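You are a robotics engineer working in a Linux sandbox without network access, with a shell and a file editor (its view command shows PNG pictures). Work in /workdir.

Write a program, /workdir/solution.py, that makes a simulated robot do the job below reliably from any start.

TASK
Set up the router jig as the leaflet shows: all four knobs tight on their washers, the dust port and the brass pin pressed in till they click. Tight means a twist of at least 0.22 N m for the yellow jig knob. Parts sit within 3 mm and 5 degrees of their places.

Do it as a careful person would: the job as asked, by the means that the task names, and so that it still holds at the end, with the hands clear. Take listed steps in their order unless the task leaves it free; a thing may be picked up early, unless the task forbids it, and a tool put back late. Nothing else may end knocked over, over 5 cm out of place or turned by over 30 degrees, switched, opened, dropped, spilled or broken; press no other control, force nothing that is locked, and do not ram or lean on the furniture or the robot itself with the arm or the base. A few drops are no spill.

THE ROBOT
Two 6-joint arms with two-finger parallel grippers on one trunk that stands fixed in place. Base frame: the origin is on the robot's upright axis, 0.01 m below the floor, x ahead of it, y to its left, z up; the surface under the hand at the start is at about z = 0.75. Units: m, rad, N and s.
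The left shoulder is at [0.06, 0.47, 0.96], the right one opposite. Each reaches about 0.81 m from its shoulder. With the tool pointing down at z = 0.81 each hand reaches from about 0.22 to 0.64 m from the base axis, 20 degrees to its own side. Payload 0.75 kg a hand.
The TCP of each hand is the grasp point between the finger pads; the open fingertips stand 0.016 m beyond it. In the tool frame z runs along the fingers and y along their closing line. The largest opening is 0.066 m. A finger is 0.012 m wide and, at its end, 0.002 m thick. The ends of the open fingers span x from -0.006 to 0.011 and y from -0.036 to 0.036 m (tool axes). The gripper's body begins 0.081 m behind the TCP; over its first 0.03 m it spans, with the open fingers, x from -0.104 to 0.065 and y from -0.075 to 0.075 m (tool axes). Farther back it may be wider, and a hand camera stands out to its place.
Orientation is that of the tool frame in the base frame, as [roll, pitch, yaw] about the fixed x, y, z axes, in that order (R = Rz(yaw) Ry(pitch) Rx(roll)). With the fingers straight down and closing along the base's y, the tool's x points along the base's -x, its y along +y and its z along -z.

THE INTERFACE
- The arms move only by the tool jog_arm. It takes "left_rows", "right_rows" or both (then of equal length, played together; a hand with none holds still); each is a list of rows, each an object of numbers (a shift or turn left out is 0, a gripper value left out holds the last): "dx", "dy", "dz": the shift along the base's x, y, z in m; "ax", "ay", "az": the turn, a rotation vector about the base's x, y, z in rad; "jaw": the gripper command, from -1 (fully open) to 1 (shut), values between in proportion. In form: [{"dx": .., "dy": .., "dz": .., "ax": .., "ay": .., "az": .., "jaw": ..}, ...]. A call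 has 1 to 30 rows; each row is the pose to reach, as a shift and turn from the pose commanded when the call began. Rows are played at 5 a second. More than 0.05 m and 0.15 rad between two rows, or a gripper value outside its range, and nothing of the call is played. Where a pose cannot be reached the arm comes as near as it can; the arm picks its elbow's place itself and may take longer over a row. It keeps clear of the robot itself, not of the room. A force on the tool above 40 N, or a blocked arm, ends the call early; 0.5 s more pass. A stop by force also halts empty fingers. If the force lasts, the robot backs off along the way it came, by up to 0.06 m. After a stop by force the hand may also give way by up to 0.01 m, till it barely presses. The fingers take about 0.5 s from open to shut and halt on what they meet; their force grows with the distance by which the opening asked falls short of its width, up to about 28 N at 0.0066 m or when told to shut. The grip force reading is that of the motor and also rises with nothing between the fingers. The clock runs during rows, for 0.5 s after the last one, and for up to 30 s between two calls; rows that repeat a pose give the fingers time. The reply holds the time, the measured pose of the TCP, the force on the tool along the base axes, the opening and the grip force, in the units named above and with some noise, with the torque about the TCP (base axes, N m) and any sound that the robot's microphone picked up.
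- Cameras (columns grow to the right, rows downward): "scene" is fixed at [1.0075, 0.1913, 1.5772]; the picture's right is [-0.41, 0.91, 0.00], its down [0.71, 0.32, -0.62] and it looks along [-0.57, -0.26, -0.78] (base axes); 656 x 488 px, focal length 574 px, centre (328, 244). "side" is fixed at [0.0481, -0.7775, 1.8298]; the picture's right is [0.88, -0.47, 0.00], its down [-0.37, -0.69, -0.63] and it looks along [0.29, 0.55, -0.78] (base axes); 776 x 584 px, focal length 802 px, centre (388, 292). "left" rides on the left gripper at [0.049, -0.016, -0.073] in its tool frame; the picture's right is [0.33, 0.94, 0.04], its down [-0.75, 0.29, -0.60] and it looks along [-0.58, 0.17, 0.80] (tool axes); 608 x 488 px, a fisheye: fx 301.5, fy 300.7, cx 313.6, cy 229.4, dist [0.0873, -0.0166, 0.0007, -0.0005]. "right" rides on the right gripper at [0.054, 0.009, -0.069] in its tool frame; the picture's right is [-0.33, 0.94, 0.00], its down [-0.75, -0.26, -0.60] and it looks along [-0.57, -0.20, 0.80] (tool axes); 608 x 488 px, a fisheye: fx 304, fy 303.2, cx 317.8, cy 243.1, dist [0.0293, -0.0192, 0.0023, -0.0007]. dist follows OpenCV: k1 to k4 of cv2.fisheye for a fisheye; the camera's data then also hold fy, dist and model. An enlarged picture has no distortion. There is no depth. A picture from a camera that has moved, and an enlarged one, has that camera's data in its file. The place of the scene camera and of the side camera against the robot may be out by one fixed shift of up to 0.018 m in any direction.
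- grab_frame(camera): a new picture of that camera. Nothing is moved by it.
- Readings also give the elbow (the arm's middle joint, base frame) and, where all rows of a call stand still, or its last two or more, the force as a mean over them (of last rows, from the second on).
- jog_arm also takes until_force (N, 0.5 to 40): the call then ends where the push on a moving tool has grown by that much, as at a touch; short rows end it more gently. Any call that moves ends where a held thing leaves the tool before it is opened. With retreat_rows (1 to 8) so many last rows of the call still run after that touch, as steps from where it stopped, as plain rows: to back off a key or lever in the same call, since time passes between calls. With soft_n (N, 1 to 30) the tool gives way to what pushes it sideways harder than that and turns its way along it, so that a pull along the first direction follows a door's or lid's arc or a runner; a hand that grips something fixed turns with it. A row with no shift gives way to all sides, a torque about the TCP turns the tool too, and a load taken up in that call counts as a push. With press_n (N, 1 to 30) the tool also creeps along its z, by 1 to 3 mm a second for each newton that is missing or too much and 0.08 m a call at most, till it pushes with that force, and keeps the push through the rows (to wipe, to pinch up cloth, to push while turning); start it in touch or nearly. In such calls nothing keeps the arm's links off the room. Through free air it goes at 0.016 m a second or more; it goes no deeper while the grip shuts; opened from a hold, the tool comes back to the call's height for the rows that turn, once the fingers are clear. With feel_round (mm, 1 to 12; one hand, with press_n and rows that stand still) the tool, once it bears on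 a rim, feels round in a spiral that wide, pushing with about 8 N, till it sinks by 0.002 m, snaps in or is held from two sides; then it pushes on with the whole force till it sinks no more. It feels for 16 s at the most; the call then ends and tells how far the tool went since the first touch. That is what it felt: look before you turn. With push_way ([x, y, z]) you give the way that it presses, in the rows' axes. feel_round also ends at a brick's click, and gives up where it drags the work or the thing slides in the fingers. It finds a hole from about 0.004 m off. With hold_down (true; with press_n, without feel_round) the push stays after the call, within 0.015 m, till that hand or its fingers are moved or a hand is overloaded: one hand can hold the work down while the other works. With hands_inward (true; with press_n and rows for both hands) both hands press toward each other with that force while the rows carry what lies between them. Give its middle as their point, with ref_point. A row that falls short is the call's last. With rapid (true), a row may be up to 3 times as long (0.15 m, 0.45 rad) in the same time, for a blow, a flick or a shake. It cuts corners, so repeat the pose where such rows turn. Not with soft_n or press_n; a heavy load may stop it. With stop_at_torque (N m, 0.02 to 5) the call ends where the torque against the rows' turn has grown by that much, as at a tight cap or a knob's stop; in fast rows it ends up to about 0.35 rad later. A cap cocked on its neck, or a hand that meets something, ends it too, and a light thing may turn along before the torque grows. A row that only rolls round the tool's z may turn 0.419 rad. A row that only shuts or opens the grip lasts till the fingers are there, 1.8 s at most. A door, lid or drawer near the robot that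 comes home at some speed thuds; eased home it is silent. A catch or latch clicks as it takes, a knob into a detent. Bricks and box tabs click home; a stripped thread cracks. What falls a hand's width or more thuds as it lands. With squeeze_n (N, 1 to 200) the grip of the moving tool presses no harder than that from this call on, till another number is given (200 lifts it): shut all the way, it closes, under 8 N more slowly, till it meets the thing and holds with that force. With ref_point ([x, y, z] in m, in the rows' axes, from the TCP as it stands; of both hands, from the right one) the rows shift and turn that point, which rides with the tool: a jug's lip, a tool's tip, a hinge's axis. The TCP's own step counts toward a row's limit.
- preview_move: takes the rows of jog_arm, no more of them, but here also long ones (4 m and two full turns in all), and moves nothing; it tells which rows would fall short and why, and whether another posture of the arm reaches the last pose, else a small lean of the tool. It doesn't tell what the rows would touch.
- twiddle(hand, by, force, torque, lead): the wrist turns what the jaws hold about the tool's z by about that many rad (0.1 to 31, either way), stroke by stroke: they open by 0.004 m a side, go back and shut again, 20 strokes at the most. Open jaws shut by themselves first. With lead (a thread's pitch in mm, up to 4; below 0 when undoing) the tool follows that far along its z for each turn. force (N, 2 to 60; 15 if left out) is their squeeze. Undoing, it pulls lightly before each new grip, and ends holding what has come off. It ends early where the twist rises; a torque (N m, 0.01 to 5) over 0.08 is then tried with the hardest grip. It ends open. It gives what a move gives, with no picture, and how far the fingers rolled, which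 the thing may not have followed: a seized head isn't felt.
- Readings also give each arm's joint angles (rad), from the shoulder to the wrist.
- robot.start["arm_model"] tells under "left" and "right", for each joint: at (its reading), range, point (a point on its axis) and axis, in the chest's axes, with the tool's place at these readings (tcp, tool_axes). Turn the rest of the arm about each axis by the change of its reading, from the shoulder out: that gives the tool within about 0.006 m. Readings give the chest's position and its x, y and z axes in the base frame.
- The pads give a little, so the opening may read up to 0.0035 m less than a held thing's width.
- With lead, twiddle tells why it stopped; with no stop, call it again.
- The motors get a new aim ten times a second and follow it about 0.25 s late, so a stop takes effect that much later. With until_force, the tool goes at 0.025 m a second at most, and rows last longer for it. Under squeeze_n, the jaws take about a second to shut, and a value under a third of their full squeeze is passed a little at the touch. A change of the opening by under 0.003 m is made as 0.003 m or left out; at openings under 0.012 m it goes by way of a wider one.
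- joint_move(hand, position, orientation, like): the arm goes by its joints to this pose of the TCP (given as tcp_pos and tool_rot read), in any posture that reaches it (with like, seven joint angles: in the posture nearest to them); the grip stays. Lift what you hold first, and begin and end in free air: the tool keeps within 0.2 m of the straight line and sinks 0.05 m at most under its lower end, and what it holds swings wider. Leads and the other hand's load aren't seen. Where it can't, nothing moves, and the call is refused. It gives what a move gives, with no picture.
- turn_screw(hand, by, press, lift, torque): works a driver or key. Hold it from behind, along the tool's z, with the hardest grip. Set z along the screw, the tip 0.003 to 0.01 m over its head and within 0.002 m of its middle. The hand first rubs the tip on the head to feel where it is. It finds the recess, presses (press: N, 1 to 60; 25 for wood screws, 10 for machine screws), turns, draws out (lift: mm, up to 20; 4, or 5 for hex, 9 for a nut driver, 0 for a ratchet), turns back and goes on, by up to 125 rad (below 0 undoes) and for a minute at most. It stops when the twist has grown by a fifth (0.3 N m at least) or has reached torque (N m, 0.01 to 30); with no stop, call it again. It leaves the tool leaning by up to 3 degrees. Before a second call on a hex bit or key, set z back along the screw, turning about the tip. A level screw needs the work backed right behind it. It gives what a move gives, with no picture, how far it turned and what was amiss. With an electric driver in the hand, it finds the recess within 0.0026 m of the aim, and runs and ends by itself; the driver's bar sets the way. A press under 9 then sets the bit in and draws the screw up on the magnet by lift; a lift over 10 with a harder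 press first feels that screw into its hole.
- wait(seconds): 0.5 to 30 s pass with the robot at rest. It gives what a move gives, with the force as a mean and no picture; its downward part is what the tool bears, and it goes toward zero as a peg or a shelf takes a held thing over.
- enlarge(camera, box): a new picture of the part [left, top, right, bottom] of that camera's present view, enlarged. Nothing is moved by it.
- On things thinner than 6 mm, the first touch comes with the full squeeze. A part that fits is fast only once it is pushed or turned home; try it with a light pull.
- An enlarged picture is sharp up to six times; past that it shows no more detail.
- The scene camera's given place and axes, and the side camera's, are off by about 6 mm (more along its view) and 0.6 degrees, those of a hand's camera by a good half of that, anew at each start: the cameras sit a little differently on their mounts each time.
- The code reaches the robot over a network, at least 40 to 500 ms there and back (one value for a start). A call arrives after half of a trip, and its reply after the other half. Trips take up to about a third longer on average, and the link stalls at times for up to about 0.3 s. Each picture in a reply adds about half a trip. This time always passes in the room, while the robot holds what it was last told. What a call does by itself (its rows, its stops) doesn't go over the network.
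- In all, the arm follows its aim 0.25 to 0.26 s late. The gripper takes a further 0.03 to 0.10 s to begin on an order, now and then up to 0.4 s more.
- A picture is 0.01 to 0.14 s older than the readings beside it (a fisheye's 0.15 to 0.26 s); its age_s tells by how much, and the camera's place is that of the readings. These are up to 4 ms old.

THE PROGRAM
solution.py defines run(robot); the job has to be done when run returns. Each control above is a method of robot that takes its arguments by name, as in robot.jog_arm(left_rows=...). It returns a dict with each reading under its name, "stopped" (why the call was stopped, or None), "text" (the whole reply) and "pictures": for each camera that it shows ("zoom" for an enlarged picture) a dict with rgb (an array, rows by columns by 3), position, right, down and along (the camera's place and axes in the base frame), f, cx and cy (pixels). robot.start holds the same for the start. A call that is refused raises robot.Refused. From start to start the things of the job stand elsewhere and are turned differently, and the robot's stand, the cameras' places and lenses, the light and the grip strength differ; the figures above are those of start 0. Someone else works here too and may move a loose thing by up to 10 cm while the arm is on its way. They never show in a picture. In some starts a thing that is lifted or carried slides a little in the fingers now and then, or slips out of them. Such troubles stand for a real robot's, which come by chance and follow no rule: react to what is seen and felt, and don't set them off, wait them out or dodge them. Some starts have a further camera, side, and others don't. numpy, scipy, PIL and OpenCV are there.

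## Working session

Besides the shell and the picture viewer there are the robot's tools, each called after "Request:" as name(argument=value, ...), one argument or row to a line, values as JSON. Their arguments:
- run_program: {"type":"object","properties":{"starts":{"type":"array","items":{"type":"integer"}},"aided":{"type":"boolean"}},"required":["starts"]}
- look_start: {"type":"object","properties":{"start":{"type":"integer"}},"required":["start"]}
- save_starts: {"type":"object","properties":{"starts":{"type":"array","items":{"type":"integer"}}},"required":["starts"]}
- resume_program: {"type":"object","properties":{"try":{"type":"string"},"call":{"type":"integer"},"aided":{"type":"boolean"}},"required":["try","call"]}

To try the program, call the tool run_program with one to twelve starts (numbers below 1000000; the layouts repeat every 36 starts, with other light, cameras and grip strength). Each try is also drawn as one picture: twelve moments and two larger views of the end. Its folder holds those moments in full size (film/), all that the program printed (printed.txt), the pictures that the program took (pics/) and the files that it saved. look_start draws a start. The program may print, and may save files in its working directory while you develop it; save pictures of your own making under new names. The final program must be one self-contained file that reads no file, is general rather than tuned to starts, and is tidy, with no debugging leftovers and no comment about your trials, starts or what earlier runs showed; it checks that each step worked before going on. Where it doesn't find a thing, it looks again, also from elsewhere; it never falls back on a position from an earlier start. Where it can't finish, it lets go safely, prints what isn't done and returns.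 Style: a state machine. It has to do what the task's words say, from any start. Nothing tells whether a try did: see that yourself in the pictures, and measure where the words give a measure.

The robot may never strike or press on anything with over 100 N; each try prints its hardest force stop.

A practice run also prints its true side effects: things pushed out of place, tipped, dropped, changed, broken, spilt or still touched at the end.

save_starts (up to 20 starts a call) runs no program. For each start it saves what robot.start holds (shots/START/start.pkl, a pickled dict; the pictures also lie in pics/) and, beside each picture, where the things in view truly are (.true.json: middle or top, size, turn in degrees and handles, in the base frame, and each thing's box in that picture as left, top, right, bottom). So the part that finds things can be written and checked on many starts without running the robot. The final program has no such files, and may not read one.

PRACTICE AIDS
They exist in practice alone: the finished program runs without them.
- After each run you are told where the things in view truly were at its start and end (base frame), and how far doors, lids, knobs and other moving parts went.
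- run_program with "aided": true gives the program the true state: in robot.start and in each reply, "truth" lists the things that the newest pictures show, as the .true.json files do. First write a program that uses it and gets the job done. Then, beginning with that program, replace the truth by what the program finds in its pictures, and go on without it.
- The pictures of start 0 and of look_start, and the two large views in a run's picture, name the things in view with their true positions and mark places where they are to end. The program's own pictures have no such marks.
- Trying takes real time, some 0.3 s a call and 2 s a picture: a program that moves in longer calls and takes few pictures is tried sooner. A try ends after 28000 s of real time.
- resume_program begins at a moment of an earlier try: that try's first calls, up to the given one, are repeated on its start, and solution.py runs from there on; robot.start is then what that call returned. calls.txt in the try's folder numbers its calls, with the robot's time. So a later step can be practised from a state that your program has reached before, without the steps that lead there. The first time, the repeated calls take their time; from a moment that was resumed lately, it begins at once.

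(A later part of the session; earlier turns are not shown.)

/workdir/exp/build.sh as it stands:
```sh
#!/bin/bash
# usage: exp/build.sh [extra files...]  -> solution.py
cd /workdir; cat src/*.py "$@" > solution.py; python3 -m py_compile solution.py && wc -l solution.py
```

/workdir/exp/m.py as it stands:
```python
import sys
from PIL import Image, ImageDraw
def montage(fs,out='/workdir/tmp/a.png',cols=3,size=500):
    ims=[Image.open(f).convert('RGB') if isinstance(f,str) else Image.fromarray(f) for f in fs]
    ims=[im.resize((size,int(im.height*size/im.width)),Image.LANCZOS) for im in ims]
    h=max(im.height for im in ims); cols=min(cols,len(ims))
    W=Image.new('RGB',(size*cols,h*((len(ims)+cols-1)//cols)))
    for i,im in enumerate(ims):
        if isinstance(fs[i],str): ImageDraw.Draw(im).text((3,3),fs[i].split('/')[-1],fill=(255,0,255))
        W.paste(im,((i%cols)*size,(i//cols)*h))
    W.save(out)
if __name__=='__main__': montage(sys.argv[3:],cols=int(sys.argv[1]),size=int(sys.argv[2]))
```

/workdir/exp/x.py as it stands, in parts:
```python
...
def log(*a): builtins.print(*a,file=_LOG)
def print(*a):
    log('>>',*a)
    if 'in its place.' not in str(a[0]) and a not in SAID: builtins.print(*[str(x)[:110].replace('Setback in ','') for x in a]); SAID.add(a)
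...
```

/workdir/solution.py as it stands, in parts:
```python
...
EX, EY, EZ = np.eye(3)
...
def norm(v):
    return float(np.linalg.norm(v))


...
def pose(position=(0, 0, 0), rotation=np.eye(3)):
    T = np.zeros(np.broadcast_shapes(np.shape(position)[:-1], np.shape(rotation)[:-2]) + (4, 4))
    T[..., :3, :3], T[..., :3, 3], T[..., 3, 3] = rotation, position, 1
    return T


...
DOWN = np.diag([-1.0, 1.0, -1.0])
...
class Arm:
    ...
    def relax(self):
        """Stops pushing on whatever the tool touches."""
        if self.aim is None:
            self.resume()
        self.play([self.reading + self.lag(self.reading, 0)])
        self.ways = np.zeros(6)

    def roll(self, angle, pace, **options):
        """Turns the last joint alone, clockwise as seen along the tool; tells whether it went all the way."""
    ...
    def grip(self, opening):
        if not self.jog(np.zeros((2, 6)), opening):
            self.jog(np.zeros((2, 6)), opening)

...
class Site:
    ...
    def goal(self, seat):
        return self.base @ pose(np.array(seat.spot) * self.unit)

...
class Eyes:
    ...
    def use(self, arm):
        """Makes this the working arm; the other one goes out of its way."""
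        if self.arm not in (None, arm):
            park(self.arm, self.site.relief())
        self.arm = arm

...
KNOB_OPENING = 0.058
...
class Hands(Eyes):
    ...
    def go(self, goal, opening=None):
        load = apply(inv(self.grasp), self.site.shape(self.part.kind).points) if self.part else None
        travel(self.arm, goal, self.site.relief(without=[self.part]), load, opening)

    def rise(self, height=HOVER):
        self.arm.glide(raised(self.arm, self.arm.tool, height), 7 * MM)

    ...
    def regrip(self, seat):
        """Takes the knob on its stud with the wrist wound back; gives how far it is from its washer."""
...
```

Request:
run_program(
  starts=[111,113,114,118,120,121,122,123,124,125,126,129],
)

```text
start 111: the program ran to its end; ended at 2105 s after 1301 calls; force stops 0; side effects: none; picture: runs/024_start111/film.png
truly, at the start (base frame, m): router jig base middle [0.551, -0.02, 0.79], turned -101.0 degrees; beech jig fence middle [0.355, -0.158, 0.768], turned -82.0 degrees; red feather comb middle [0.528, 0.251, 0.757], turned 16.0 degrees; red feather comb middle [0.358, 0.294, 0.757], turned -80.0 degrees; thick nylon washer middle [0.704, -0.305, 0.744], turned -95.0 degrees; thick nylon washer middle [0.469, -0.298, 0.753], turned -164.0 degrees; thick nylon washer middle [0.503, -0.354, 0.753], turned 47.0 degrees; thick nylon washer middle [0.303, 0.003, 0.744], turned -80.0 degrees; yellow jig knob middle [0.612, -0.27, 0.76], turned 179.0 degrees; yellow jig knob middle [0.529, -0.294, 0.76], turned 45.0 degrees; yellow jig knob middle [0.587, -0.208, 0.76], turned 72.0 degrees; yellow jig knob middle [0.59, -0.363, 0.76], turned -149.0 degrees; dust port middle [0.394, 0.102, 0.763], turned -117.0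 degrees; brass starting pin middle [0.322, 0.139, 0.756], turned 37.0 degrees; router jig parts board middle [0.484, -0.015, 0.75], turned -83.0 degrees
truly, at the end (base frame, m): router jig base middle [0.434, 0.019, 0.79], turned -96.0 degrees; beech jig fence middle [0.486, 0.013, 0.792], turned -96.0 degrees; red feather comb middle [0.402, -0.041, 0.781], turned -96.0 degrees; red feather comb middle [0.416, 0.09, 0.781], turned -96.0 degrees; thick nylon washer middle [0.403, 0.071, 0.794], turned -49.0 degrees; thick nylon washer middle [0.389, -0.06, 0.794], turned 174.0 degrees; thick nylon washer middle [0.475, -0.09, 0.815], turned 57.0 degrees; thick nylon washer middle [0.497, 0.117, 0.815], turned -109.0 degrees; yellow jig knob middle [0.403, 0.072, 0.809], turned -143.0 degrees; yellow jig knob middle [0.475, -0.09, 0.83], turned 23.0 degrees; yellow jig knob middle [0.389, -0.06, 0.809], turned 111.0 degrees; yellow jig knob middle [0.496, 0.117, 0.83], turned -86.0 degrees; dust port middle [0.488, 0.013, 0.822], turned 153.0 degrees; brass starting pin middle [0.452, 0.143, 0.783], turned -171.0 degrees
The brass pin is in its place.
The fence is in its place.
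The dust port is in its place.
Setback in CARRY: the left arm's move ended early: stopped in row 8 (left hand): the held thing left the tool; the commanded pose is now the measured one
The comb is in its place.
The comb is in its place.
The washer is in its place.
The washer is in its place.
The washer is in its place.
The washer is in its place.
The knob is in its place.
The knob is in its place.
The knob is in its place.
The knob is in its place.
The jig is set up.

start 113: the program ran to its end; ended at 2278 s after 1241 calls; force stops 0; side effects: none; picture: runs/024_start113/film.png
truly, at the start (base frame, m): router jig base middle [0.585, 0.051, 0.789], turned 77.0 degrees; beech jig fence middle [0.377, -0.017, 0.767], turned 88.0 degrees; red feather comb middle [0.491, 0.383, 0.757], turned -22.0 degrees; red feather comb middle [0.393, 0.317, 0.757], turned -82.0 degrees; thick nylon washer middle [0.603, -0.207, 0.752], turned 149.0 degrees; thick nylon washer middle [0.352, -0.242, 0.752], turned 116.0 degrees; thick nylon washer middle [0.29, 0.064, 0.743], turned 16.0 degrees; thick nylon washer middle [0.58, -0.28, 0.752], turned -104.0 degrees; yellow jig knob middle [0.655, -0.167, 0.749], turned 115.0 degrees; yellow jig knob middle [0.301, -0.231, 0.75], turned -99.0 degrees; yellow jig knob middle [0.477, -0.405, 0.759], turned 35.0 degrees; yellow jig knob middle [0.423, -0.3, 0.759], turned -130.0 degrees; dust port middle [0.447, 0.186, 0.761], turned -29.0 degrees; brass starting pin middle [0.415, 0.032, 0.755], turned -61.0 degrees; router jig parts board middle [0.478, -0.02, 0.749], turned -92.0 degrees
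truly, at the end (base frame, m): router jig base middle [0.41, -0.008, 0.789], turned 84.0 degrees; beech jig fence middle [0.357, -0.002, 0.791], turned 84.0 degrees; red feather comb middle [0.428, -0.08, 0.781], turned 85.0 degrees; red feather comb middle [0.442, 0.054, 0.781], turned 84.0 degrees; thick nylon washer middle [0.368, 0.102, 0.815], turned 172.0 degrees; thick nylon washer middle [0.346, -0.108, 0.815], turned 36.0 degrees; thick nylon washer middle [0.441, -0.061, 0.794], turned 22.0 degrees; thick nylon washer middle [0.454, 0.073, 0.794], turned -20.0 degrees; yellow jig knob middle [0.441, -0.061, 0.809], turned 81.0 degrees; yellow jig knob middle [0.454, 0.073, 0.809], turned 97.0 degrees; yellow jig knob middle [0.346, -0.108, 0.83], turned -26.0 degrees; yellow jig knob middle [0.367, 0.103, 0.83], turned -69.0 degrees; dust port middle [0.355, -0.002, 0.822], turned -159.0 degrees; brass starting pin middle [0.391, -0.134, 0.782], turned -82.0 degrees
The brass pin is in its place.
The fence is in its place.
The dust port is in its place.
The comb is in its place.
The comb is in its place.
The washer is in its place.
The washer is in its place.
The washer is in its place.
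The washer is in its place.
The knob is in its place.
The knob is in its place.
The knob is in its place.
The knob is in its place.
The jig is set up.

start 114: the program ran to its end; ended at 2052 s after 1271 calls; force stops 0; side effects: none; picture: runs/024_start114/film.png
truly, at the start (base frame, m): router jig base middle [0.513, -0.127, 0.782], turned -108.0 degrees; beech jig fence middle [0.376, 0.077, 0.76], turned -91.0 degrees; red feather comb middle [0.628, 0.251, 0.749], turned 123.0 degrees; red feather comb middle [0.511, 0.305, 0.747], turned 24.0 degrees; thick nylon washer middle [0.445, -0.485, 0.745], turned 113.0 degrees; thick nylon washer middle [0.335, -0.367, 0.745], turned -24.0 degrees; thick nylon washer middle [0.29, -0.066, 0.735], turned -154.0 degrees; thick nylon washer middle [0.535, -0.394, 0.745], turned 149.0 degrees; yellow jig knob middle [0.387, -0.294, 0.752], turned 17.0 degrees; yellow jig knob middle [0.243, -0.46, 0.742], turned -70.0 degrees; yellow jig knob middle [0.305, -0.305, 0.752], turned 151.0 degrees; yellow jig knob middle [0.36, -0.47, 0.752], turned 87.0 degrees; dust port middle [0.498, 0.223, 0.755], turned -91.0 degrees; brass starting pin middle [0.466, 0.075, 0.747], turned -119.0 degrees; router jig parts board middle [0.471, -0.112, 0.741], turned -97.0 degrees; router jig leaflet middle [0.777, -0.284, 0.861], turned -89.0 degrees
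truly, at the end (base frame, m): router jig base middle [0.417, -0.025, 0.782], turned -88.0 degrees; beech jig fence middle [0.47, -0.023, 0.784], turned -88.0 degrees; red feather comb middle [0.389, 0.044, 0.773], turned -88.0 degrees; red feather comb middle [0.394, -0.091, 0.773], turned -88.0 degrees; thick nylon washer middle [0.475, -0.129, 0.808], turned -153.0 degrees; thick nylon washer middle [0.384, -0.112, 0.786], turned -81.0 degrees; thick nylon washer middle [0.379, 0.024, 0.786], turned -95.0 degrees; thick nylon washer middle [0.467, 0.084, 0.808], turned 123.0 degrees; yellow jig knob middle [0.474, -0.13, 0.823], turned -94.0 degrees; yellow jig knob middle [0.379, 0.024, 0.802], turned 133.0 degrees; yellow jig knob middle [0.467, 0.083, 0.823], turned -17.0 degrees; yellow jig knob middle [0.384, -0.112, 0.802], turned 86.0 degrees; dust port middle [0.474, -0.022, 0.815], turned 160.0 degrees; brass starting pin middle [0.418, 0.103, 0.775], turned 169.0 degrees
The brass pin is in its place.
The fence is in its place.
The dust port is in its place.
The comb is in its place.
The comb is in its place.
The washer is in its place.
The washer is in its place.
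The washer is in its place.
The washer is in its place.
The knob is in its place.
The knob is in its place.
The knob is in its place.
The knob is in its place.
The jig is set up.

start 118: the program ran to its end; ended at 1845 s after 1226 calls; force stops 0; side effects: none; picture: runs/024_start118/film.png
truly, at the start (base frame, m): router jig base middle [0.466, 0.017, 0.785], turned -103.0 degrees; beech jig fence middle [0.292, 0.114, 0.763], turned -89.0 degrees; red feather comb middle [0.354, 0.344, 0.752], turned -15.0 degrees; red feather comb middle [0.453, 0.349, 0.752], turned 89.0 degrees; thick nylon washer middle [0.331, -0.136, 0.748], turned 148.0 degrees; thick nylon washer middle [0.227, -0.278, 0.738], turned -97.0 degrees; thick nylon washer middle [0.319, -0.318, 0.748], turned -126.0 degrees; thick nylon washer middle [0.429, -0.206, 0.748], turned 12.0 degrees; yellow jig knob middle [0.456, -0.289, 0.754], turned 8.0 degrees; yellow jig knob middle [0.607, -0.072, 0.745], turned 127.0 degrees; yellow jig knob middle [0.557, -0.227, 0.754], turned -122.0 degrees; yellow jig knob middle [0.267, -0.106, 0.754], turned -80.0 degrees; dust port middle [0.603, 0.378, 0.758], turned 72.0 degrees; brass starting pin middle [0.62, 0.198, 0.74], turned -145.0 degrees; router jig parts board middle [0.426, 0.036, 0.744], turned -95.0 degrees; router jig leaflet middle [0.751, -0.124, 0.857], turned -95.0 degrees
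truly, at the end (base frame, m): router jig base middle [0.384, 0.047, 0.785], turned -87.0 degrees; beech jig fence middle [0.437, 0.05, 0.786], turned -87.0 degrees; red feather comb middle [0.362, -0.018, 0.776], turned -87.0 degrees; red feather comb middle [0.355, 0.116, 0.776], turned -87.0 degrees; thick nylon washer middle [0.443, -0.056, 0.81], turned 136.0 degrees; thick nylon washer middle [0.346, 0.095, 0.789], turned 155.0 degrees; thick nylon washer middle [0.431, 0.155, 0.81], turned 163.0 degrees; thick nylon washer middle [0.353, -0.039, 0.789], turned -15.0 degrees; yellow jig knob middle [0.443, -0.056, 0.825], turned 174.0 degrees; yellow jig knob middle [0.345, 0.095, 0.804], turned -19.0 degrees; yellow jig knob middle [0.432, 0.155, 0.825], turned -7.0 degrees; yellow jig knob middle [0.353, -0.039, 0.804], turned -49.0 degrees; dust port middle [0.44, 0.05, 0.817], turned 159.0 degrees; brass starting pin middle [0.383, 0.174, 0.777], turned -89.0 degrees
The brass pin is in its place.
The fence is in its place.
The dust port is in its place.
The comb is in its place.
The comb is in its place.
The washer is in its place.
The washer is in its place.
The washer is in its place.
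The washer is in its place.
The knob is in its place.
The knob is in its place.
The knob is in its place.
The knob is in its place.
The jig is set up.

start 120: the program ran to its end; ended at 1868 s after 1239 calls; force stops 0; side effects: none; picture: runs/024_start120/film.png
truly, at the start (base frame, m): router jig base middle [0.533, -0.129, 0.79], turned -96.0 degrees; beech jig fence middle [0.373, -0.034, 0.768], turned -90.0 degrees; red feather comb middle [0.375, 0.206, 0.757], turned 72.0 degrees; red feather comb middle [0.485, 0.104, 0.757], turned 179.0 degrees; thick nylon washer middle [0.538, -0.458, 0.753], turned -115.0 degrees; thick nylon washer middle [0.665, -0.29, 0.743], turned 24.0 degrees; thick nylon washer middle [0.517, -0.371, 0.753], turned -78.0 degrees; thick nylon washer middle [0.326, -0.216, 0.753], turned -154.0 degrees; yellow jig knob middle [0.614, -0.341, 0.76], turned 89.0 degrees; yellow jig knob middle [0.395, -0.255, 0.76], turned -118.0 degrees; yellow jig knob middle [0.287, -0.338, 0.75], turned 69.0 degrees; yellow jig knob middle [0.389, -0.392, 0.76], turned -108.0 degrees; dust port middle [0.485, 0.234, 0.763], turned 129.0 degrees; brass starting pin middle [0.502, 0.294, 0.746], turned -39.0 degrees; router jig parts board middle [0.481, -0.134, 0.75], turned -93.0 degrees
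truly, at the end (base frame, m): router jig base middle [0.462, -0.196, 0.79], turned -62.0 degrees; beech jig fence middle [0.508, -0.172, 0.792], turned -63.0 degrees; red feather comb middle [0.406, -0.145, 0.782], turned -63.0 degrees; red feather comb middle [0.468, -0.266, 0.782], turned -62.0 degrees; thick nylon washer middle [0.46, -0.077, 0.816], turned -74.0 degrees; thick nylon washer middle [0.406, -0.168, 0.795], turned 165.0 degrees; thick nylon washer middle [0.469, -0.289, 0.795], turned -140.0 degrees; thick nylon washer middle [0.558, -0.266, 0.816], turned 123.0 degrees; yellow jig knob middle [0.468, -0.289, 0.81], turned 46.0 degrees; yellow jig knob middle [0.558, -0.266, 0.832], turned -26.0 degrees; yellow jig knob middle [0.406, -0.168, 0.81], turned -177.0 degrees; yellow jig knob middle [0.46, -0.077, 0.831], turned 47.0 degrees; dust port middle [0.511, -0.17, 0.823], turned -155.0 degrees; brass starting pin middle [0.408, -0.08, 0.783], turned 103.0 degrees
The brass pin is in its place.
The fence is in its place.
The dust port is in its place.
The comb is in its place.
The comb is in its place.
The washer is in its place.
The washer is in its place.
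The washer is in its place.
The washer is in its place.
The knob is in its place.
The knob is in its place.
The knob is in its place.
The knob is in its place.
The jig is set up.

start 121: the program ran to its end; ended at 2156 s after 1329 calls; force stops 0; side effects: none; picture: runs/024_start121/film.png
truly, at the start (base frame, m): router jig base middle [0.494, -0.006, 0.8], turned 83.0 degrees; beech jig fence middle [0.336, -0.044, 0.778], turned 85.0 degrees; red feather comb middle [0.59, 0.193, 0.767], turned 62.0 degrees; red feather comb middle [0.336, 0.228, 0.767], turned -93.0 degrees; thick nylon washer middle [0.608, -0.305, 0.753], turned 29.0 degrees; thick nylon washer middle [0.425, -0.31, 0.763], turned -107.0 degrees; thick nylon washer middle [0.353, -0.215, 0.763], turned 9.0 degrees; thick nylon washer middle [0.574, -0.384, 0.76], turned 158.0 degrees; yellow jig knob middle [0.271, -0.264, 0.769], turned -16.0 degrees; yellow jig knob middle [0.593, -0.247, 0.76], turned 175.0 degrees; yellow jig knob middle [0.412, -0.403, 0.769], turned -11.0 degrees; yellow jig knob middle [0.497, -0.327, 0.769], turned -81.0 degrees; dust port middle [0.369, 0.328, 0.772], turned 112.0 degrees; brass starting pin middle [0.398, 0.237, 0.765], turned -45.0 degrees; router jig parts board middle [0.437, -0.036, 0.759], turned -95.0 degrees; router jig leaflet middle [0.749, -0.239, 0.872], turned -96.0 degrees
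truly, at the end (base frame, m): router jig base middle [0.397, 0.015, 0.8], turned 69.0 degrees; beech jig fence middle [0.348, 0.033, 0.802], turned 69.0 degrees; red feather comb middle [0.397, -0.059, 0.791], turned 69.0 degrees; red feather comb middle [0.444, 0.067, 0.791], turned 70.0 degrees; thick nylon washer middle [0.414, -0.044, 0.804], turned 136.0 degrees; thick nylon washer middle [0.461, 0.082, 0.804], turned -171.0 degrees; thick nylon washer middle [0.384, 0.132, 0.825], turned -108.0 degrees; thick nylon washer middle [0.311, -0.065, 0.825], turned -20.0 degrees; yellow jig knob middle [0.414, -0.044, 0.819], turned -145.0 degrees; yellow jig knob middle [0.461, 0.081, 0.819], turned -145.0 degrees; yellow jig knob middle [0.385, 0.132, 0.84], turned -86.0 degrees; yellow jig knob middle [0.311, -0.065, 0.84], turned -88.0 degrees; dust port middle [0.345, 0.034, 0.832], turned 138.0 degrees; brass starting pin middle [0.347, -0.101, 0.792], turned 162.0 degrees
Setback in TAKE: the brass pin is not where it was
The brass pin is in its place.
The fence is in its place.
The dust port is in its place.
The comb is in its place.
The comb is in its place.
The washer is in its place.
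The washer is in its place.
The washer is in its place.
The washer is in its place.
The knob is in its place.
The knob is in its place.
The knob is in its place.
The knob is in its place.
The jig is set up.

start 122: the program ran to its end; ended at 2186 s after 1354 calls; force stops 0; side effects: none; picture: runs/024_start122/film.png
truly, at the start (base frame, m): router jig base middle [0.509, 0.023, 0.79], turned -89.0 degrees; beech jig fence middle [0.348, -0.034, 0.767], turned -94.0 degrees; red feather comb middle [0.539, 0.315, 0.757], turned 110.0 degrees; red feather comb middle [0.372, 0.285, 0.757], turned -21.0 degrees; thick nylon washer middle [0.526, -0.389, 0.753], turned 167.0 degrees; thick nylon washer middle [0.457, -0.311, 0.753], turned -5.0 degrees; thick nylon washer middle [0.576, -0.341, 0.753], turned 122.0 degrees; thick nylon washer middle [0.461, -0.369, 0.753], turned 45.0 degrees; yellow jig knob middle [0.598, -0.214, 0.759], turned 124.0 degrees; yellow jig knob middle [0.312, -0.317, 0.759], turned 107.0 degrees; yellow jig knob middle [0.354, -0.282, 0.759], turned -159.0 degrees; yellow jig knob middle [0.367, -0.368, 0.759], turned -16.0 degrees; dust port middle [0.308, 0.21, 0.763], turned -67.0 degrees; brass starting pin middle [0.291, 0.283, 0.755], turned 30.0 degrees; router jig parts board middle [0.439, 0.002, 0.749], turned -89.0 degrees
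truly, at the end (base frame, m): router jig base middle [0.423, 0.045, 0.79], turned -101.0 degrees; beech jig fence middle [0.475, 0.035, 0.791], turned -100.0 degrees; red feather comb middle [0.386, -0.014, 0.781], turned -101.0 degrees; red feather comb middle [0.411, 0.118, 0.781], turned -100.0 degrees; thick nylon washer middle [0.456, -0.069, 0.815], turned -152.0 degrees; thick nylon washer middle [0.494, 0.139, 0.815], turned 12.0 degrees; thick nylon washer middle [0.397, 0.101, 0.794], turned -132.0 degrees; thick nylon washer middle [0.372, -0.031, 0.794], turned 80.0 degrees; yellow jig knob middle [0.397, 0.101, 0.809], turned -88.0 degrees; yellow jig knob middle [0.494, 0.139, 0.83], turned 104.0 degrees; yellow jig knob middle [0.456, -0.069, 0.83], turned 14.0 degrees; yellow jig knob middle [0.372, -0.032, 0.809], turned -151.0 degrees; dust port middle [0.478, 0.035, 0.822], turned 139.0 degrees; brass starting pin middle [0.452, 0.168, 0.782], turned 37.0 degrees
The brass pin is in its place.
The fence is in its place.
The dust port is in its place.
The comb is in its place.
The comb is in its place.
The washer is in its place.
The washer is in its place.
The washer is in its place.
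The washer is in its place.
The knob is in its place.
The knob is in its place.
The knob is in its place.
The knob is in its place.
The jig is set up.

start 123: the program ran to its end; ended at 2016 s after 1313 calls; force stops 0; side effects: none; picture: runs/024_start123/film.png
truly, at the start (base frame, m): router jig base middle [0.492, -0.026, 0.793], turned -75.0 degrees; beech jig fence middle [0.367, -0.087, 0.77], turned 96.0 degrees; red feather comb middle [0.316, 0.115, 0.76], turned -41.0 degrees; red feather comb middle [0.417, 0.229, 0.76], turned -146.0 degrees; thick nylon washer middle [0.651, -0.088, 0.746], turned -103.0 degrees; thick nylon washer middle [0.641, -0.326, 0.746], turned -138.0 degrees; thick nylon washer middle [0.435, -0.225, 0.756], turned -6.0 degrees; thick nylon washer middle [0.488, -0.396, 0.756], turned 56.0 degrees; yellow jig knob middle [0.38, -0.411, 0.762], turned -131.0 degrees; yellow jig knob middle [0.58, -0.374, 0.762], turned -9.0 degrees; yellow jig knob middle [0.298, -0.367, 0.762], turned -43.0 degrees; yellow jig knob middle [0.498, -0.276, 0.762], turned -21.0 degrees; dust port middle [0.323, 0.191, 0.766], turned -57.0 degrees; brass starting pin middle [0.499, 0.343, 0.758], turned -108.0 degrees; router jig parts board middle [0.447, -0.035, 0.752], turned -89.0 degrees
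truly, at the end (base frame, m): router jig base middle [0.438, 0.009, 0.793], turned -88.0 degrees; beech jig fence middle [0.491, 0.012, 0.794], turned -88.0 degrees; red feather comb middle [0.409, 0.079, 0.784], turned -87.0 degrees; red feather comb middle [0.415, -0.056, 0.784], turned -88.0 degrees; thick nylon washer middle [0.399, 0.058, 0.797], turned -87.0 degrees; thick nylon washer middle [0.405, -0.077, 0.797], turned 16.0 degrees; thick nylon washer middle [0.495, -0.095, 0.818], turned 9.0 degrees; thick nylon washer middle [0.487, 0.117, 0.818], turned 7.0 degrees; yellow jig knob middle [0.405, -0.077, 0.812], turned -86.0 degrees; yellow jig knob middle [0.495, -0.095, 0.833], turned -27.0 degrees; yellow jig knob middle [0.399, 0.058, 0.812], turned -145.0 degrees; yellow jig knob middle [0.487, 0.117, 0.833], turned -88.0 degrees; dust port middle [0.494, 0.012, 0.825], turned 146.0 degrees; brass starting pin middle [0.439, 0.136, 0.785], turned 60.0 degrees
The brass pin is in its place.
Setback in CARRY: the right arm's move ended early: stopped in row 12 (right hand): the held thing left the tool; the commanded pose is now the measured one
The fence is in its place.
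The dust port is in its place.
The comb is in its place.
The comb is in its place.
The washer is in its place.
The washer is in its place.
The washer is in its place.
The washer is in its place.
The knob is in its place.
The knob is in its place.
The knob is in its place.
The knob is in its place.
The jig is set up.

start 124: the program ran to its end; ended at 2251 s after 1252 calls; force stops 1, the hardest at 40 N; side effects: none; picture: runs/024_start124/film.png
truly, at the start (base frame, m): router jig base middle [0.538, 0.02, 0.789], turned -85.0 degrees; beech jig fence middle [0.337, 0.145, 0.767], turned -94.0 degrees; red feather comb middle [0.655, 0.25, 0.756], turned 5.0 degrees; red feather comb middle [0.641, 0.385, 0.756], turned 44.0 degrees; thick nylon washer middle [0.296, -0.285, 0.752], turned -2.0 degrees; thick nylon washer middle [0.571, -0.196, 0.752], turned -26.0 degrees; thick nylon washer middle [0.517, -0.331, 0.752], turned 93.0 degrees; thick nylon washer middle [0.399, -0.36, 0.752], turned 102.0 degrees; yellow jig knob middle [0.342, -0.152, 0.759], turned 1.0 degrees; yellow jig knob middle [0.594, -0.376, 0.759], turned -14.0 degrees; yellow jig knob middle [0.645, -0.183, 0.749], turned -115.0 degrees; yellow jig knob middle [0.411, -0.236, 0.759], turned 106.0 degrees; dust port middle [0.569, 0.267, 0.762], turned -104.0 degrees; brass starting pin middle [0.393, 0.218, 0.754], turned -59.0 degrees; router jig parts board middle [0.475, -0.002, 0.749], turned -95.0 degrees; router jig leaflet middle [0.812, -0.168, 0.88], turned -93.0 degrees
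truly, at the end (base frame, m): router jig base middle [0.436, 0.034, 0.789], turned -98.0 degrees; beech jig fence middle [0.489, 0.026, 0.791], turned -98.0 degrees; red feather comb middle [0.42, 0.107, 0.78], turned -98.0 degrees; red feather comb middle [0.401, -0.026, 0.78], turned -98.0 degrees; thick nylon washer middle [0.407, 0.089, 0.793], turned -85.0 degrees; thick nylon washer middle [0.503, 0.131, 0.815], turned 31.0 degrees; thick nylon washer middle [0.474, -0.079, 0.815], turned 100.0 degrees; thick nylon washer middle [0.388, -0.045, 0.793], turned -161.0 degrees; yellow jig knob middle [0.503, 0.132, 0.83], turned -37.0 degrees; yellow jig knob middle [0.388, -0.045, 0.809], turned -51.0 degrees; yellow jig knob middle [0.407, 0.089, 0.809], turned -171.0 degrees; yellow jig knob middle [0.474, -0.079, 0.83], turned -5.0 degrees; dust port middle [0.492, 0.026, 0.822], turned 171.0 degrees; brass starting pin middle [0.46, 0.159, 0.782], turned 97.0 degrees
The brass pin is in its place.
The fence is in its place.
The dust port is in its place.
The comb is in its place.
The comb is in its place.
The washer is in its place.
The washer is in its place.
The washer is in its place.
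The washer is in its place.
The knob is in its place.
The knob is in its place.
The knob is in its place.
The knob is in its place.
The jig is set up.

start 125: the program ran to its end; ended at 2101 s after 1269 calls; force stops 0; side effects: none; picture: runs/024_start125/film.png
truly, at the start (base frame, m): router jig base middle [0.509, -0.023, 0.785], turned -87.0 degrees; beech jig fence middle [0.366, 0.017, 0.764], turned 86.0 degrees; red feather comb middle [0.351, 0.208, 0.753], turned -94.0 degrees; red feather comb middle [0.424, 0.432, 0.75], turned -115.0 degrees; thick nylon washer middle [0.449, -0.199, 0.749], turned -108.0 degrees; thick nylon washer middle [0.452, -0.358, 0.749], turned -23.0 degrees; thick nylon washer middle [0.284, -0.062, 0.739], turned 124.0 degrees; thick nylon washer middle [0.385, -0.228, 0.749], turned 13.0 degrees; yellow jig knob middle [0.266, -0.195, 0.746], turned 6.0 degrees; yellow jig knob middle [0.64, -0.193, 0.746], turned 144.0 degrees; yellow jig knob middle [0.537, -0.367, 0.756], turned 115.0 degrees; yellow jig knob middle [0.316, -0.276, 0.756], turned -177.0 degrees; dust port middle [0.618, 0.31, 0.758], turned 76.0 degrees; brass starting pin middle [0.568, 0.27, 0.751], turned -153.0 degrees; router jig parts board middle [0.465, 0.009, 0.746], turned -94.0 degrees
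truly, at the end (base frame, m): router jig base middle [0.441, 0.015, 0.785], turned -93.0 degrees; beech jig fence middle [0.494, 0.013, 0.787], turned -93.0 degrees; red feather comb middle [0.413, -0.047, 0.777], turned -93.0 degrees; red feather comb middle [0.419, 0.086, 0.777], turned -92.0 degrees; thick nylon washer middle [0.489, -0.091, 0.811], turned -108.0 degrees; thick nylon washer middle [0.401, -0.066, 0.79], turned 82.0 degrees; thick nylon washer middle [0.499, 0.117, 0.811], turned 87.0 degrees; thick nylon washer middle [0.407, 0.066, 0.79], turned 131.0 degrees; yellow jig knob middle [0.401, -0.066, 0.805], turned -58.0 degrees; yellow jig knob middle [0.407, 0.066, 0.805], turned -11.0 degrees; yellow jig knob middle [0.489, -0.091, 0.826], turned -29.0 degrees; yellow jig knob middle [0.498, 0.117, 0.826], turned -89.0 degrees; dust port middle [0.497, 0.013, 0.818], turned 140.0 degrees; brass starting pin middle [0.453, 0.14, 0.778], turned 119.0 degrees
The brass pin is in its place.
The fence is in its place.
The dust port is in its place.
The comb is in its place.
The comb is in its place.
The washer is in its place.
The washer is in its place.
The washer is in its place.
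The washer is in its place.
The knob is in its place.
The knob is in its place.
The knob is in its place.
The knob is in its place.
The jig is set up.

start 126: the program ran to its end; ended at 2068 s after 1241 calls; force stops 0; side effects: none; picture: runs/024_start126/film.png
truly, at the start (base frame, m): router jig base middle [0.508, -0.042, 0.793], turned -103.0 degrees; beech jig fence middle [0.347, -0.024, 0.77], turned 87.0 degrees; red feather comb middle [0.453, 0.22, 0.76], turned 156.0 degrees; red feather comb middle [0.336, 0.255, 0.76], turned -161.0 degrees; thick nylon washer middle [0.483, -0.329, 0.755], turned -62.0 degrees; thick nylon washer middle [0.607, -0.43, 0.745], turned -59.0 degrees; thick nylon washer middle [0.66, -0.162, 0.745], turned -123.0 degrees; thick nylon washer middle [0.337, -0.203, 0.755], turned -118.0 degrees; yellow jig knob middle [0.296, -0.16, 0.762], turned 73.0 degrees; yellow jig knob middle [0.418, -0.334, 0.762], turned 115.0 degrees; yellow jig knob middle [0.292, -0.281, 0.762], turned -93.0 degrees; yellow jig knob middle [0.288, -0.093, 0.762], turned 52.0 degrees; dust port middle [0.588, 0.167, 0.765], turned 46.0 degrees; brass starting pin middle [0.532, 0.27, 0.758], turned 4.0 degrees; router jig parts board middle [0.449, -0.03, 0.752], turned -93.0 degrees
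truly, at the end (base frame, m): router jig base middle [0.442, -0.012, 0.793], turned -83.0 degrees; beech jig fence middle [0.496, -0.006, 0.795], turned -83.0 degrees; red feather comb middle [0.408, 0.055, 0.784], turned -83.0 degrees; red feather comb middle [0.424, -0.08, 0.784], turned -84.0 degrees; thick nylon washer middle [0.508, -0.113, 0.819], turned -86.0 degrees; thick nylon washer middle [0.416, -0.102, 0.797], turned 104.0 degrees; thick nylon washer middle [0.4, 0.034, 0.797], turned -65.0 degrees; thick nylon washer middle [0.483, 0.1, 0.819], turned 145.0 degrees; yellow jig knob middle [0.4, 0.034, 0.813], turned -50.0 degrees; yellow jig knob middle [0.508, -0.113, 0.834], turned 104.0 degrees; yellow jig knob middle [0.416, -0.102, 0.813], turned 180.0 degrees; yellow jig knob middle [0.483, 0.1, 0.834], turned 87.0 degrees; dust port middle [0.499, -0.006, 0.826], turned 172.0 degrees; brass starting pin middle [0.433, 0.116, 0.786], turned -171.0 degrees
The brass pin is in its place.
The fence is in its place.
The dust port is in its place.
The comb is in its place.
The comb is in its place.
The washer is in its place.
The washer is in its place.
The washer is in its place.
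The washer is in its place.
The knob is in its place.
The knob is in its place.
The knob is in its place.
The knob is in its place.
The jig is set up.

start 129: the program ran to its end; ended at 2188 s after 1291 calls; force stops 0; side effects: none; picture: runs/024_start129/film.png
truly, at the start (base frame, m): router jig base middle [0.517, -0.11, 0.79], turned -100.0 degrees; beech jig fence middle [0.293, -0.126, 0.76], turned -97.0 degrees; red feather comb middle [0.642, 0.134, 0.759], turned 40.0 degrees; red feather comb middle [0.435, 0.164, 0.759], turned -29.0 degrees; thick nylon washer middle [0.387, -0.186, 0.754], turned 134.0 degrees; thick nylon washer middle [0.423, -0.431, 0.754], turned 81.0 degrees; thick nylon washer middle [0.467, -0.322, 0.754], turned 169.0 degrees; thick nylon washer middle [0.502, -0.46, 0.754], turned 29.0 degrees; yellow jig knob middle [0.648, -0.313, 0.752], turned 7.0 degrees; yellow jig knob middle [0.567, -0.474, 0.761], turned 142.0 degrees; yellow jig knob middle [0.355, -0.432, 0.761], turned -108.0 degrees; yellow jig knob middle [0.322, -0.345, 0.761], turned 5.0 degrees; dust port middle [0.488, 0.31, 0.755], turned 67.0 degrees; brass starting pin middle [0.507, 0.116, 0.757], turned -71.0 degrees; router jig parts board middle [0.473, -0.099, 0.751], turned -94.0 degrees
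truly, at the end (base frame, m): router jig base middle [0.449, -0.206, 0.79], turned -63.0 degrees; beech jig fence middle [0.495, -0.182, 0.792], turned -63.0 degrees; red feather comb middle [0.396, -0.157, 0.782], turned -63.0 degrees; red feather comb middle [0.456, -0.273, 0.782], turned -63.0 degrees; thick nylon washer middle [0.455, -0.295, 0.794], turned -168.0 degrees; thick nylon washer middle [0.542, -0.273, 0.815], turned 108.0 degrees; thick nylon washer middle [0.448, -0.092, 0.815], turned 128.0 degrees; thick nylon washer middle [0.396, -0.179, 0.794], turned 131.0 degrees; yellow jig knob middle [0.396, -0.179, 0.809], turned -108.0 degrees; yellow jig knob middle [0.542, -0.273, 0.83], turned -65.0 degrees; yellow jig knob middle [0.456, -0.295, 0.809], turned -2.0 degrees; yellow jig knob middle [0.448, -0.092, 0.83], turned 115.0 degrees; dust port middle [0.497, -0.181, 0.822], turned 169.0 degrees; brass starting pin middle [0.398, -0.094, 0.783], turned 119.0 degrees
The brass pin is in its place.
The fence is in its place.
The dust port is in its place.
The comb is in its place.
The comb is in its place.
Setback in TAKE: the washer is not where it was
The washer is in its place.
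The washer is in its place.
The washer is in its place.
The washer is in its place.
The knob is in its place.
The knob is in its place.
The knob is in its place.
The knob is in its place.
The jig is set up.
```

```bash
cd /workdir && cp solution.py tmp/final_024.py && cp -r src tmp/src_024
grep -h -o "heard: [a-z ,]*" runs/01[789]*/log.txt runs/023*/log.txt | sort | uniq -c; head -5 runs/024_start124/printed.txt; grep -v -E "(jog_arm|joint_move|enlarge)$" runs/024_start124/calls.txt | head; grep FINISH runs/023_start43/log.txt
cat > tmp/o2.py <<'E'
LIMIT=2400
RESUME=('023_start43',CALLNO)
def MAIN(job,name):
    hands,site=job.hands,job.site
    def truth(seat):
        r=job.arms[0].robot.grab_frame(camera=hands.arm.name)
        ks=[t for t in r['truth'] if 'knob' in t['name']]
        log(ks[0])
        t=min(ks,key=lambda t:norm(np.array(t.get('middle',t.get('top')))[:2]-site.goal(seat)[:2,3]))
        return [v for k,v in t.items() if 'turn' in k or 'yaw' in k][0]
    for seat in site.seats[9:]:
        top = site.goal(seat)[:3, 3] + EZ * 0.06
        hands.use(min(job.arms, key=lambda arm: norm(arm.chain.shoulder - top)))
        hands.go(pose(top, DOWN), KNOB_OPENING)
        arm=hands.arm; out=[truth(seat)]
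        fr=[]
        for _ in range(5): arm.roll(0.012,0.01); fr.append(arm.twist)
        out.append(f'free {np.mean(fr[1:]):.2f}')
        for level_ in (0.27,0.33,0.39,0.45,0.52):
            hands.regrip(seat); peak=0
            for _ in range(50):
                arm.roll(0.004+0.05*max(level_-arm.twist,0),0.01); peak=max(peak,arm.twist)
                if peak>level_: break
            arm.relax(); arm.grip(KNOB_OPENING)
            out.append((round(float(peak),2),truth(seat)))
        hands.rise(); builtins.print(out)
E
sed -i "s/CALLNO/$(grep FINISH runs/023_start43/log.txt | sed 's/.*call=\([0-9]*\).*/\1/')/" tmp/o2.py; head -2 tmp/o2.py; exp/build.sh exp/x.py tmp/o2.py
```

```text
     92 heard: snap
The brass pin is in its place.
The fence is in its place.
The dust port is in its place.
The comb is in its place.
The comb is in its place.
FINISH knob call=1258 real=3054 cpu=144
LIMIT=2400
RESUME=('023_start43',1258)
2800 solution.py
```

Request:
resume_program(
  try="023_start43",
  call=1258,
  aided=true,
)

```text
start 43: the program crashed; ended at 1895 s after 7 calls; force stops 0; side effects: none; picture: runs/025_start43/film.png
truly, at the start (base frame, m): router jig base middle [0.538, -0.06, 0.789], turned -87.0 degrees; beech jig fence middle [0.398, -0.113, 0.767], turned -94.0 degrees; red feather comb middle [0.664, 0.22, 0.756], turned 34.0 degrees; red feather comb middle [0.328, -0.016, 0.756], turned -104.0 degrees; thick nylon washer middle [0.652, -0.273, 0.741], turned -96.0 degrees; thick nylon washer middle [0.517, -0.249, 0.751], turned 6.0 degrees; thick nylon washer middle [0.328, -0.448, 0.751], turned -101.0 degrees; thick nylon washer middle [0.294, -0.199, 0.747], turned 154.0 degrees; yellow jig knob middle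 [0.454, -0.265, 0.758], turned 5.0 degrees; yellow jig knob middle [0.592, -0.353, 0.758], turned 69.0 degrees; yellow jig knob middle [0.34, -0.375, 0.758], turned -173.0 degrees; yellow jig knob middle [0.506, -0.414, 0.758], turned 100.0 degrees; dust port middle [0.419, 0.223, 0.76], turned 38.0 degrees; brass starting pin middle [0.401, 0.067, 0.753], turned -62.0 degrees; router jig parts board middle [0.482, -0.057, 0.748], turned -96.0 degrees
truly, at the end (base frame, m): router jig base middle [0.432, -0.027, 0.789], turned -77.0 degrees; beech jig fence middle [0.486, -0.015, 0.791], turned -77.0 degrees; red feather comb middle [0.39, 0.038, 0.78], turned -77.0 degrees; red feather comb middle [0.421, -0.098, 0.78], turned -77.0 degrees; thick nylon washer middle [0.415, -0.12, 0.794], turned -147.0 degrees; thick nylon washer middle [0.509, -0.121, 0.816], turned -10.0 degrees; thick nylon washer middle [0.461, 0.093, 0.816], turned 180.0 degrees; thick nylon washer middle [0.384, 0.016, 0.794], turned -20.0 degrees; yellow jig knob middle [0.461, 0.092, 0.832], turned -12.0 degrees; yellow jig knob middle [0.384, 0.016, 0.81], turned -177.0 degrees; yellow jig knob middle [0.414, -0.12, 0.81], turned -71.0 degrees; yellow jig knob middle [0.509, -0.122, 0.832], turned -161.0 degrees; dust port middle [0.488, -0.014, 0.823], turned -176.0 degrees; brass starting pin middle [0.409, 0.103, 0.782], turned -152.0 degrees; router jig parts board middle [0.483, -0.057, 0.748], turned -96.0 degrees; router jig leaflet middle [0.787, -0.264, 0.867], turned -97.0 degrees
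real 2392 cpu 2
Traceback (most recent call last):
  File "solution.py", line 2770, in run
    try: MAIN(JOB[0],name)
         ~~~~^^^^^^^^^^^^^
  File "solution.py", line 2789, in MAIN
    arm=hands.arm; out=[truth(seat)]
                        ~~~~~^^^^^^
  File "solution.py", line 2783, in truth
    t=min(ks,key=lambda t:norm(np.array(t.get('middle',t.get('top')))[:2]-site.goal(seat)[:2,3]))
  File "solution.py", line 2783, in <lambda>
    t=min(ks,key=lambda t:norm(np.array(t.get('middle',t.get('top')))[:2]-site.goal(seat)[:2,3]))
                               ~~~~~~~~~~~~~~~~~~~~~~~~~~~~~~~~~~~~~~^^^^
IndexError: too many indices for array: array is 0-dimensional, but 1 were indexed
```

```bash
cd /workdir && cp tmp/final_024.py solution.py; for s in 111 113 114 118 120 121 122 123 124 125 126 129; do ls runs/024_start$s/pics/*zoom.png | sort -t/ -k4 -n | tail -2 | head -1; done > tmp/l.txt; python3 exp/m.py 4 440 $(cat tmp/l.txt)
```

```text
(no output)
```

View /workdir/tmp/a.png

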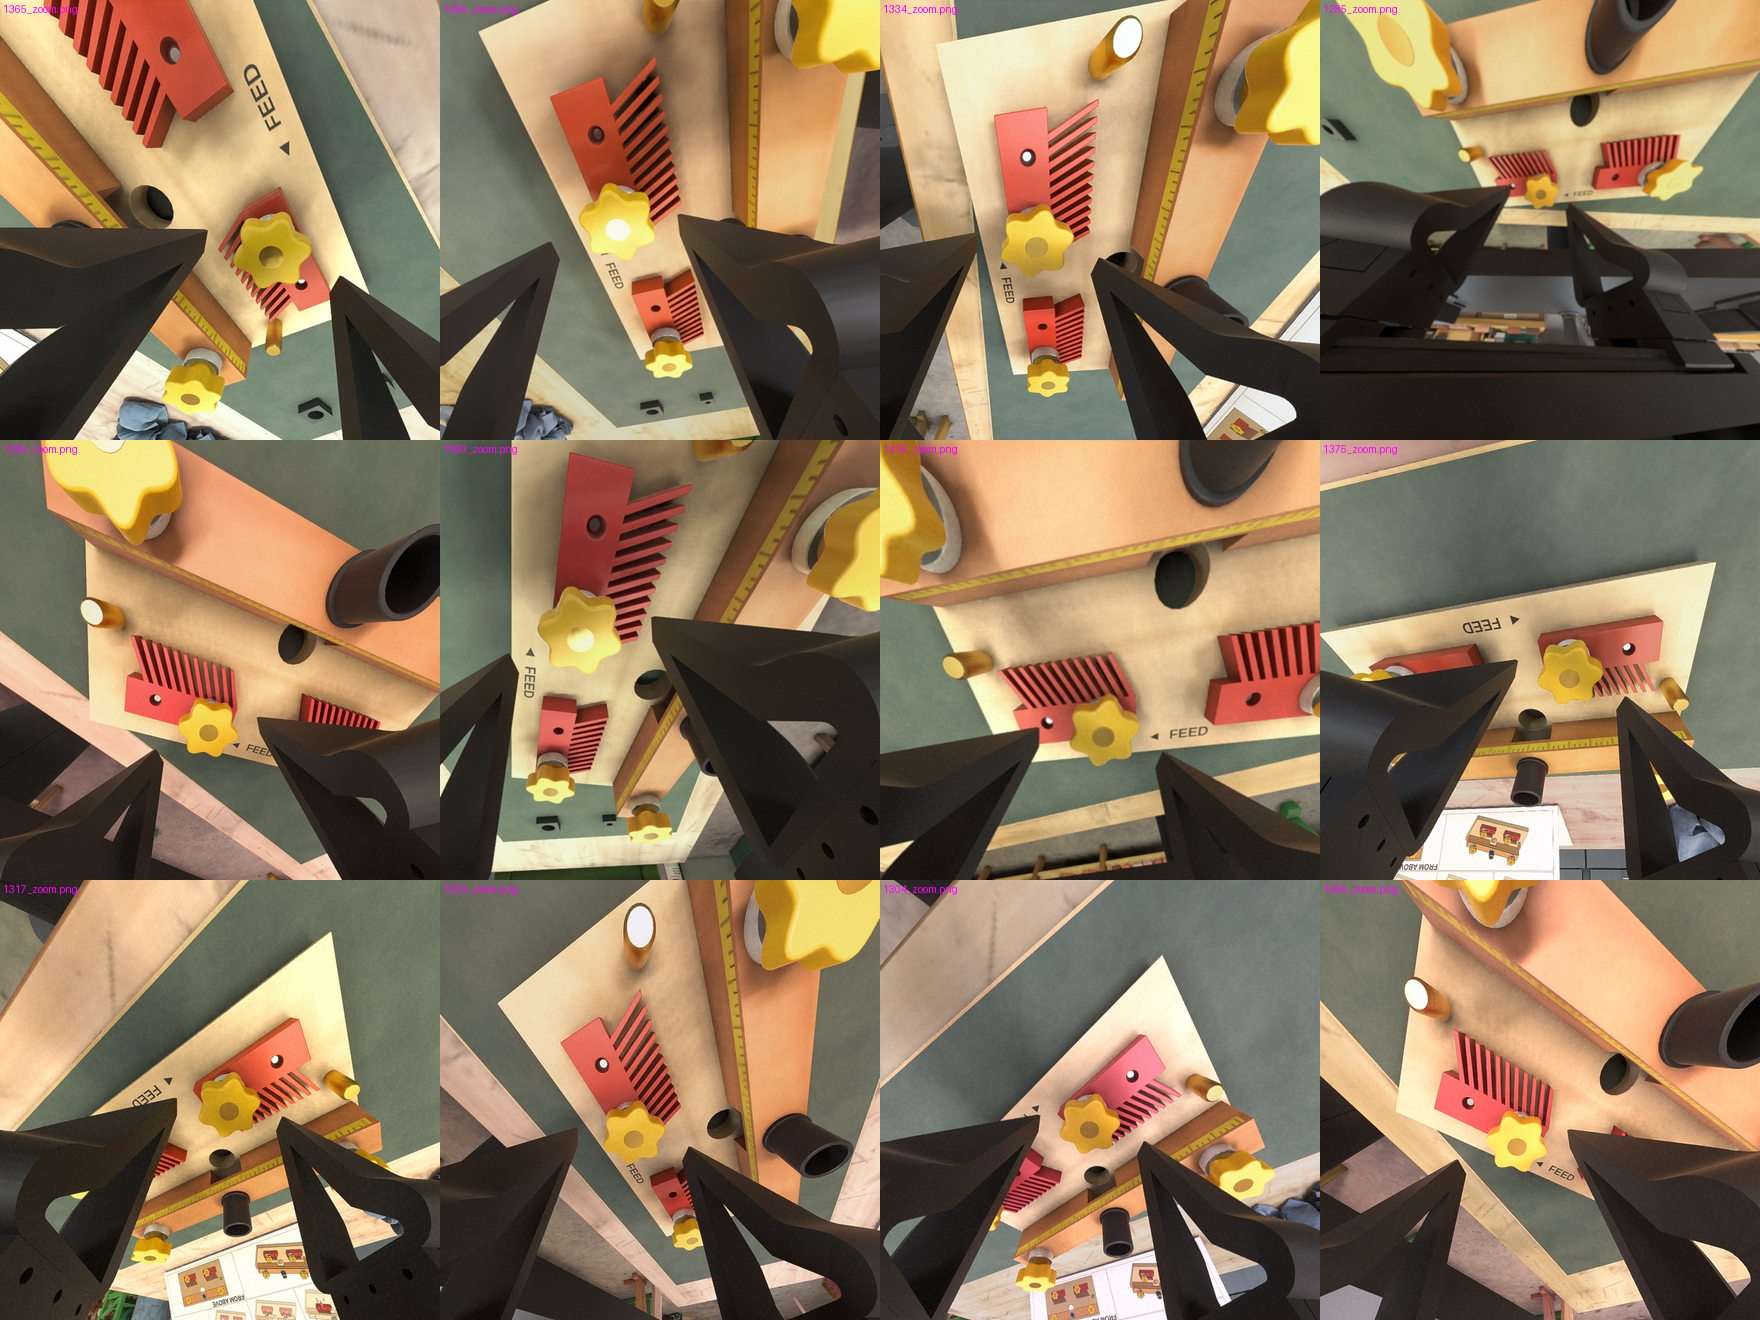

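```bash
cd /workdir; cmp solution.py tmp/final_024.py && echo "solution.py is the clean build"; tail -3 runs/025_start43/log.txt | cut -c1-500; cat tmp/o2.py | head -12
```

```text
solution.py is the clean build
{'name': 'yellow jig knob', 'centre': [0.461, 0.092, 0.832], 'size': [0.042, 0.036, 0.023], 'yaw': -12.0, 'tilt': 0, 'foot_top_z': [0.82, 0.843]}
LIMIT=2400
RESUME=('023_start43',1258)
def MAIN(job,name):
    hands,site=job.hands,job.site
    def truth(seat):
        r=job.arms[0].robot.grab_frame(camera=hands.arm.name)
        ks=[t for t in r['truth'] if 'knob' in t['name']]
        log(ks[0])
        t=min(ks,key=lambda t:norm(np.array(t.get('middle',t.get('top')))[:2]-site.goal(seat)[:2,3]))
        return [v for k,v in t.items() if 'turn' in k or 'yaw' in k][0]
    for seat in site.seats[9:]:
        top = site.goal(seat)[:3, 3] + EZ * 0.06
```

```bash
cd /workdir && sed -i "s/t.get('middle',t.get('top'))/t['centre']/; s/^LIMIT=2400/LIMIT=6000/" tmp/o2.py && exp/build.sh exp/x.py tmp/o2.py
```

```text
2800 solution.py
```

Request:
resume_program(
  try="023_start43",
  call=1258,
  aided=true,
)

```text
start 43: the program ran to its end; ended at 2277 s after 367 calls; force stops 0; side effects: none; picture: runs/026_start43/film.png
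truly, at the start (base frame, m): router jig base middle [0.538, -0.06, 0.789], turned -87.0 degrees; beech jig fence middle [0.398, -0.113, 0.767], turned -94.0 degrees; red feather comb middle [0.664, 0.22, 0.756], turned 34.0 degrees; red feather comb middle [0.328, -0.016, 0.756], turned -104.0 degrees; thick nylon washer middle [0.652, -0.273, 0.741], turned -96.0 degrees; thick nylon washer middle [0.517, -0.249, 0.751], turned 6.0 degrees; thick nylon washer middle [0.328, -0.448, 0.751], turned -101.0 degrees; thick nylon washer middle [0.294, -0.199, 0.747], turned 154.0 degrees; yellow jig knob middle [0.454, -0.265, 0.758], turned 5.0 degrees; yellow jig knob middle [0.592, -0.353, 0.758], turned 69.0 degrees; yellow jig knob middle [0.34, -0.375, 0.758], turned -173.0 degrees; yellow jig knob middle [0.506, -0.414, 0.758], turned 100.0 degrees; dust port middle [0.419, 0.223, 0.76], turned 38.0 degrees; brass starting pin middle [0.401, 0.067, 0.753], turned -62.0 degrees; router jig parts board middle [0.482, -0.057, 0.748], turned -96.0 degrees
truly, at the end (base frame, m): router jig base middle [0.429, -0.025, 0.789], turned -77.0 degrees; beech jig fence middle [0.483, -0.013, 0.791], turned -77.0 degrees; red feather comb middle [0.387, 0.04, 0.78], turned -77.0 degrees; red feather comb middle [0.418, -0.096, 0.78], turned -77.0 degrees; thick nylon washer middle [0.412, -0.118, 0.794], turned -147.0 degrees; thick nylon washer middle [0.507, -0.119, 0.816], turned -10.0 degrees; thick nylon washer middle [0.458, 0.094, 0.816], turned -180.0 degrees; thick nylon washer middle [0.381, 0.017, 0.794], turned -19.0 degrees; yellow jig knob middle [0.458, 0.094, 0.832], turned -14.0 degrees; yellow jig knob middle [0.381, 0.017, 0.81], turned -178.0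 degrees; yellow jig knob middle [0.412, -0.119, 0.81], turned -73.0 degrees; yellow jig knob middle [0.507, -0.12, 0.832], turned -161.0 degrees; dust port middle [0.486, -0.012, 0.823], turned -176.0 degrees; brass starting pin middle [0.406, 0.105, 0.782], turned -151.0 degrees; router jig parts board middle [0.483, -0.057, 0.748], turned -96.0 degrees
[-161.0, 'free 0.01', (0.37, -161.0), (0.38, -161.0), (0.47, -161.0), (0.46, -161.0), (0.53, -161.0)]
[-12.0, 'free 0.03', (0.28, -12.0), (0.34, -12.0), (0.43, -12.0), (0.47, -13.0), (0.53, -14.0)]
[-70.0, 'free 0.02', (0.43, -70.0), (0.48, -70.0), (0.4, -71.0), (0.47, -72.0), (0.55, -73.0)]
[-176.0, 'free 0.02', (0.28, -176.0), (0.38, -177.0), (0.45, -177.0), (0.5, -177.0), (0.53, -178.0)]
real 652 cpu 24
```

```bash
cd /workdir && cp tmp/final_024.py solution.py
```

```text
(no output)
```

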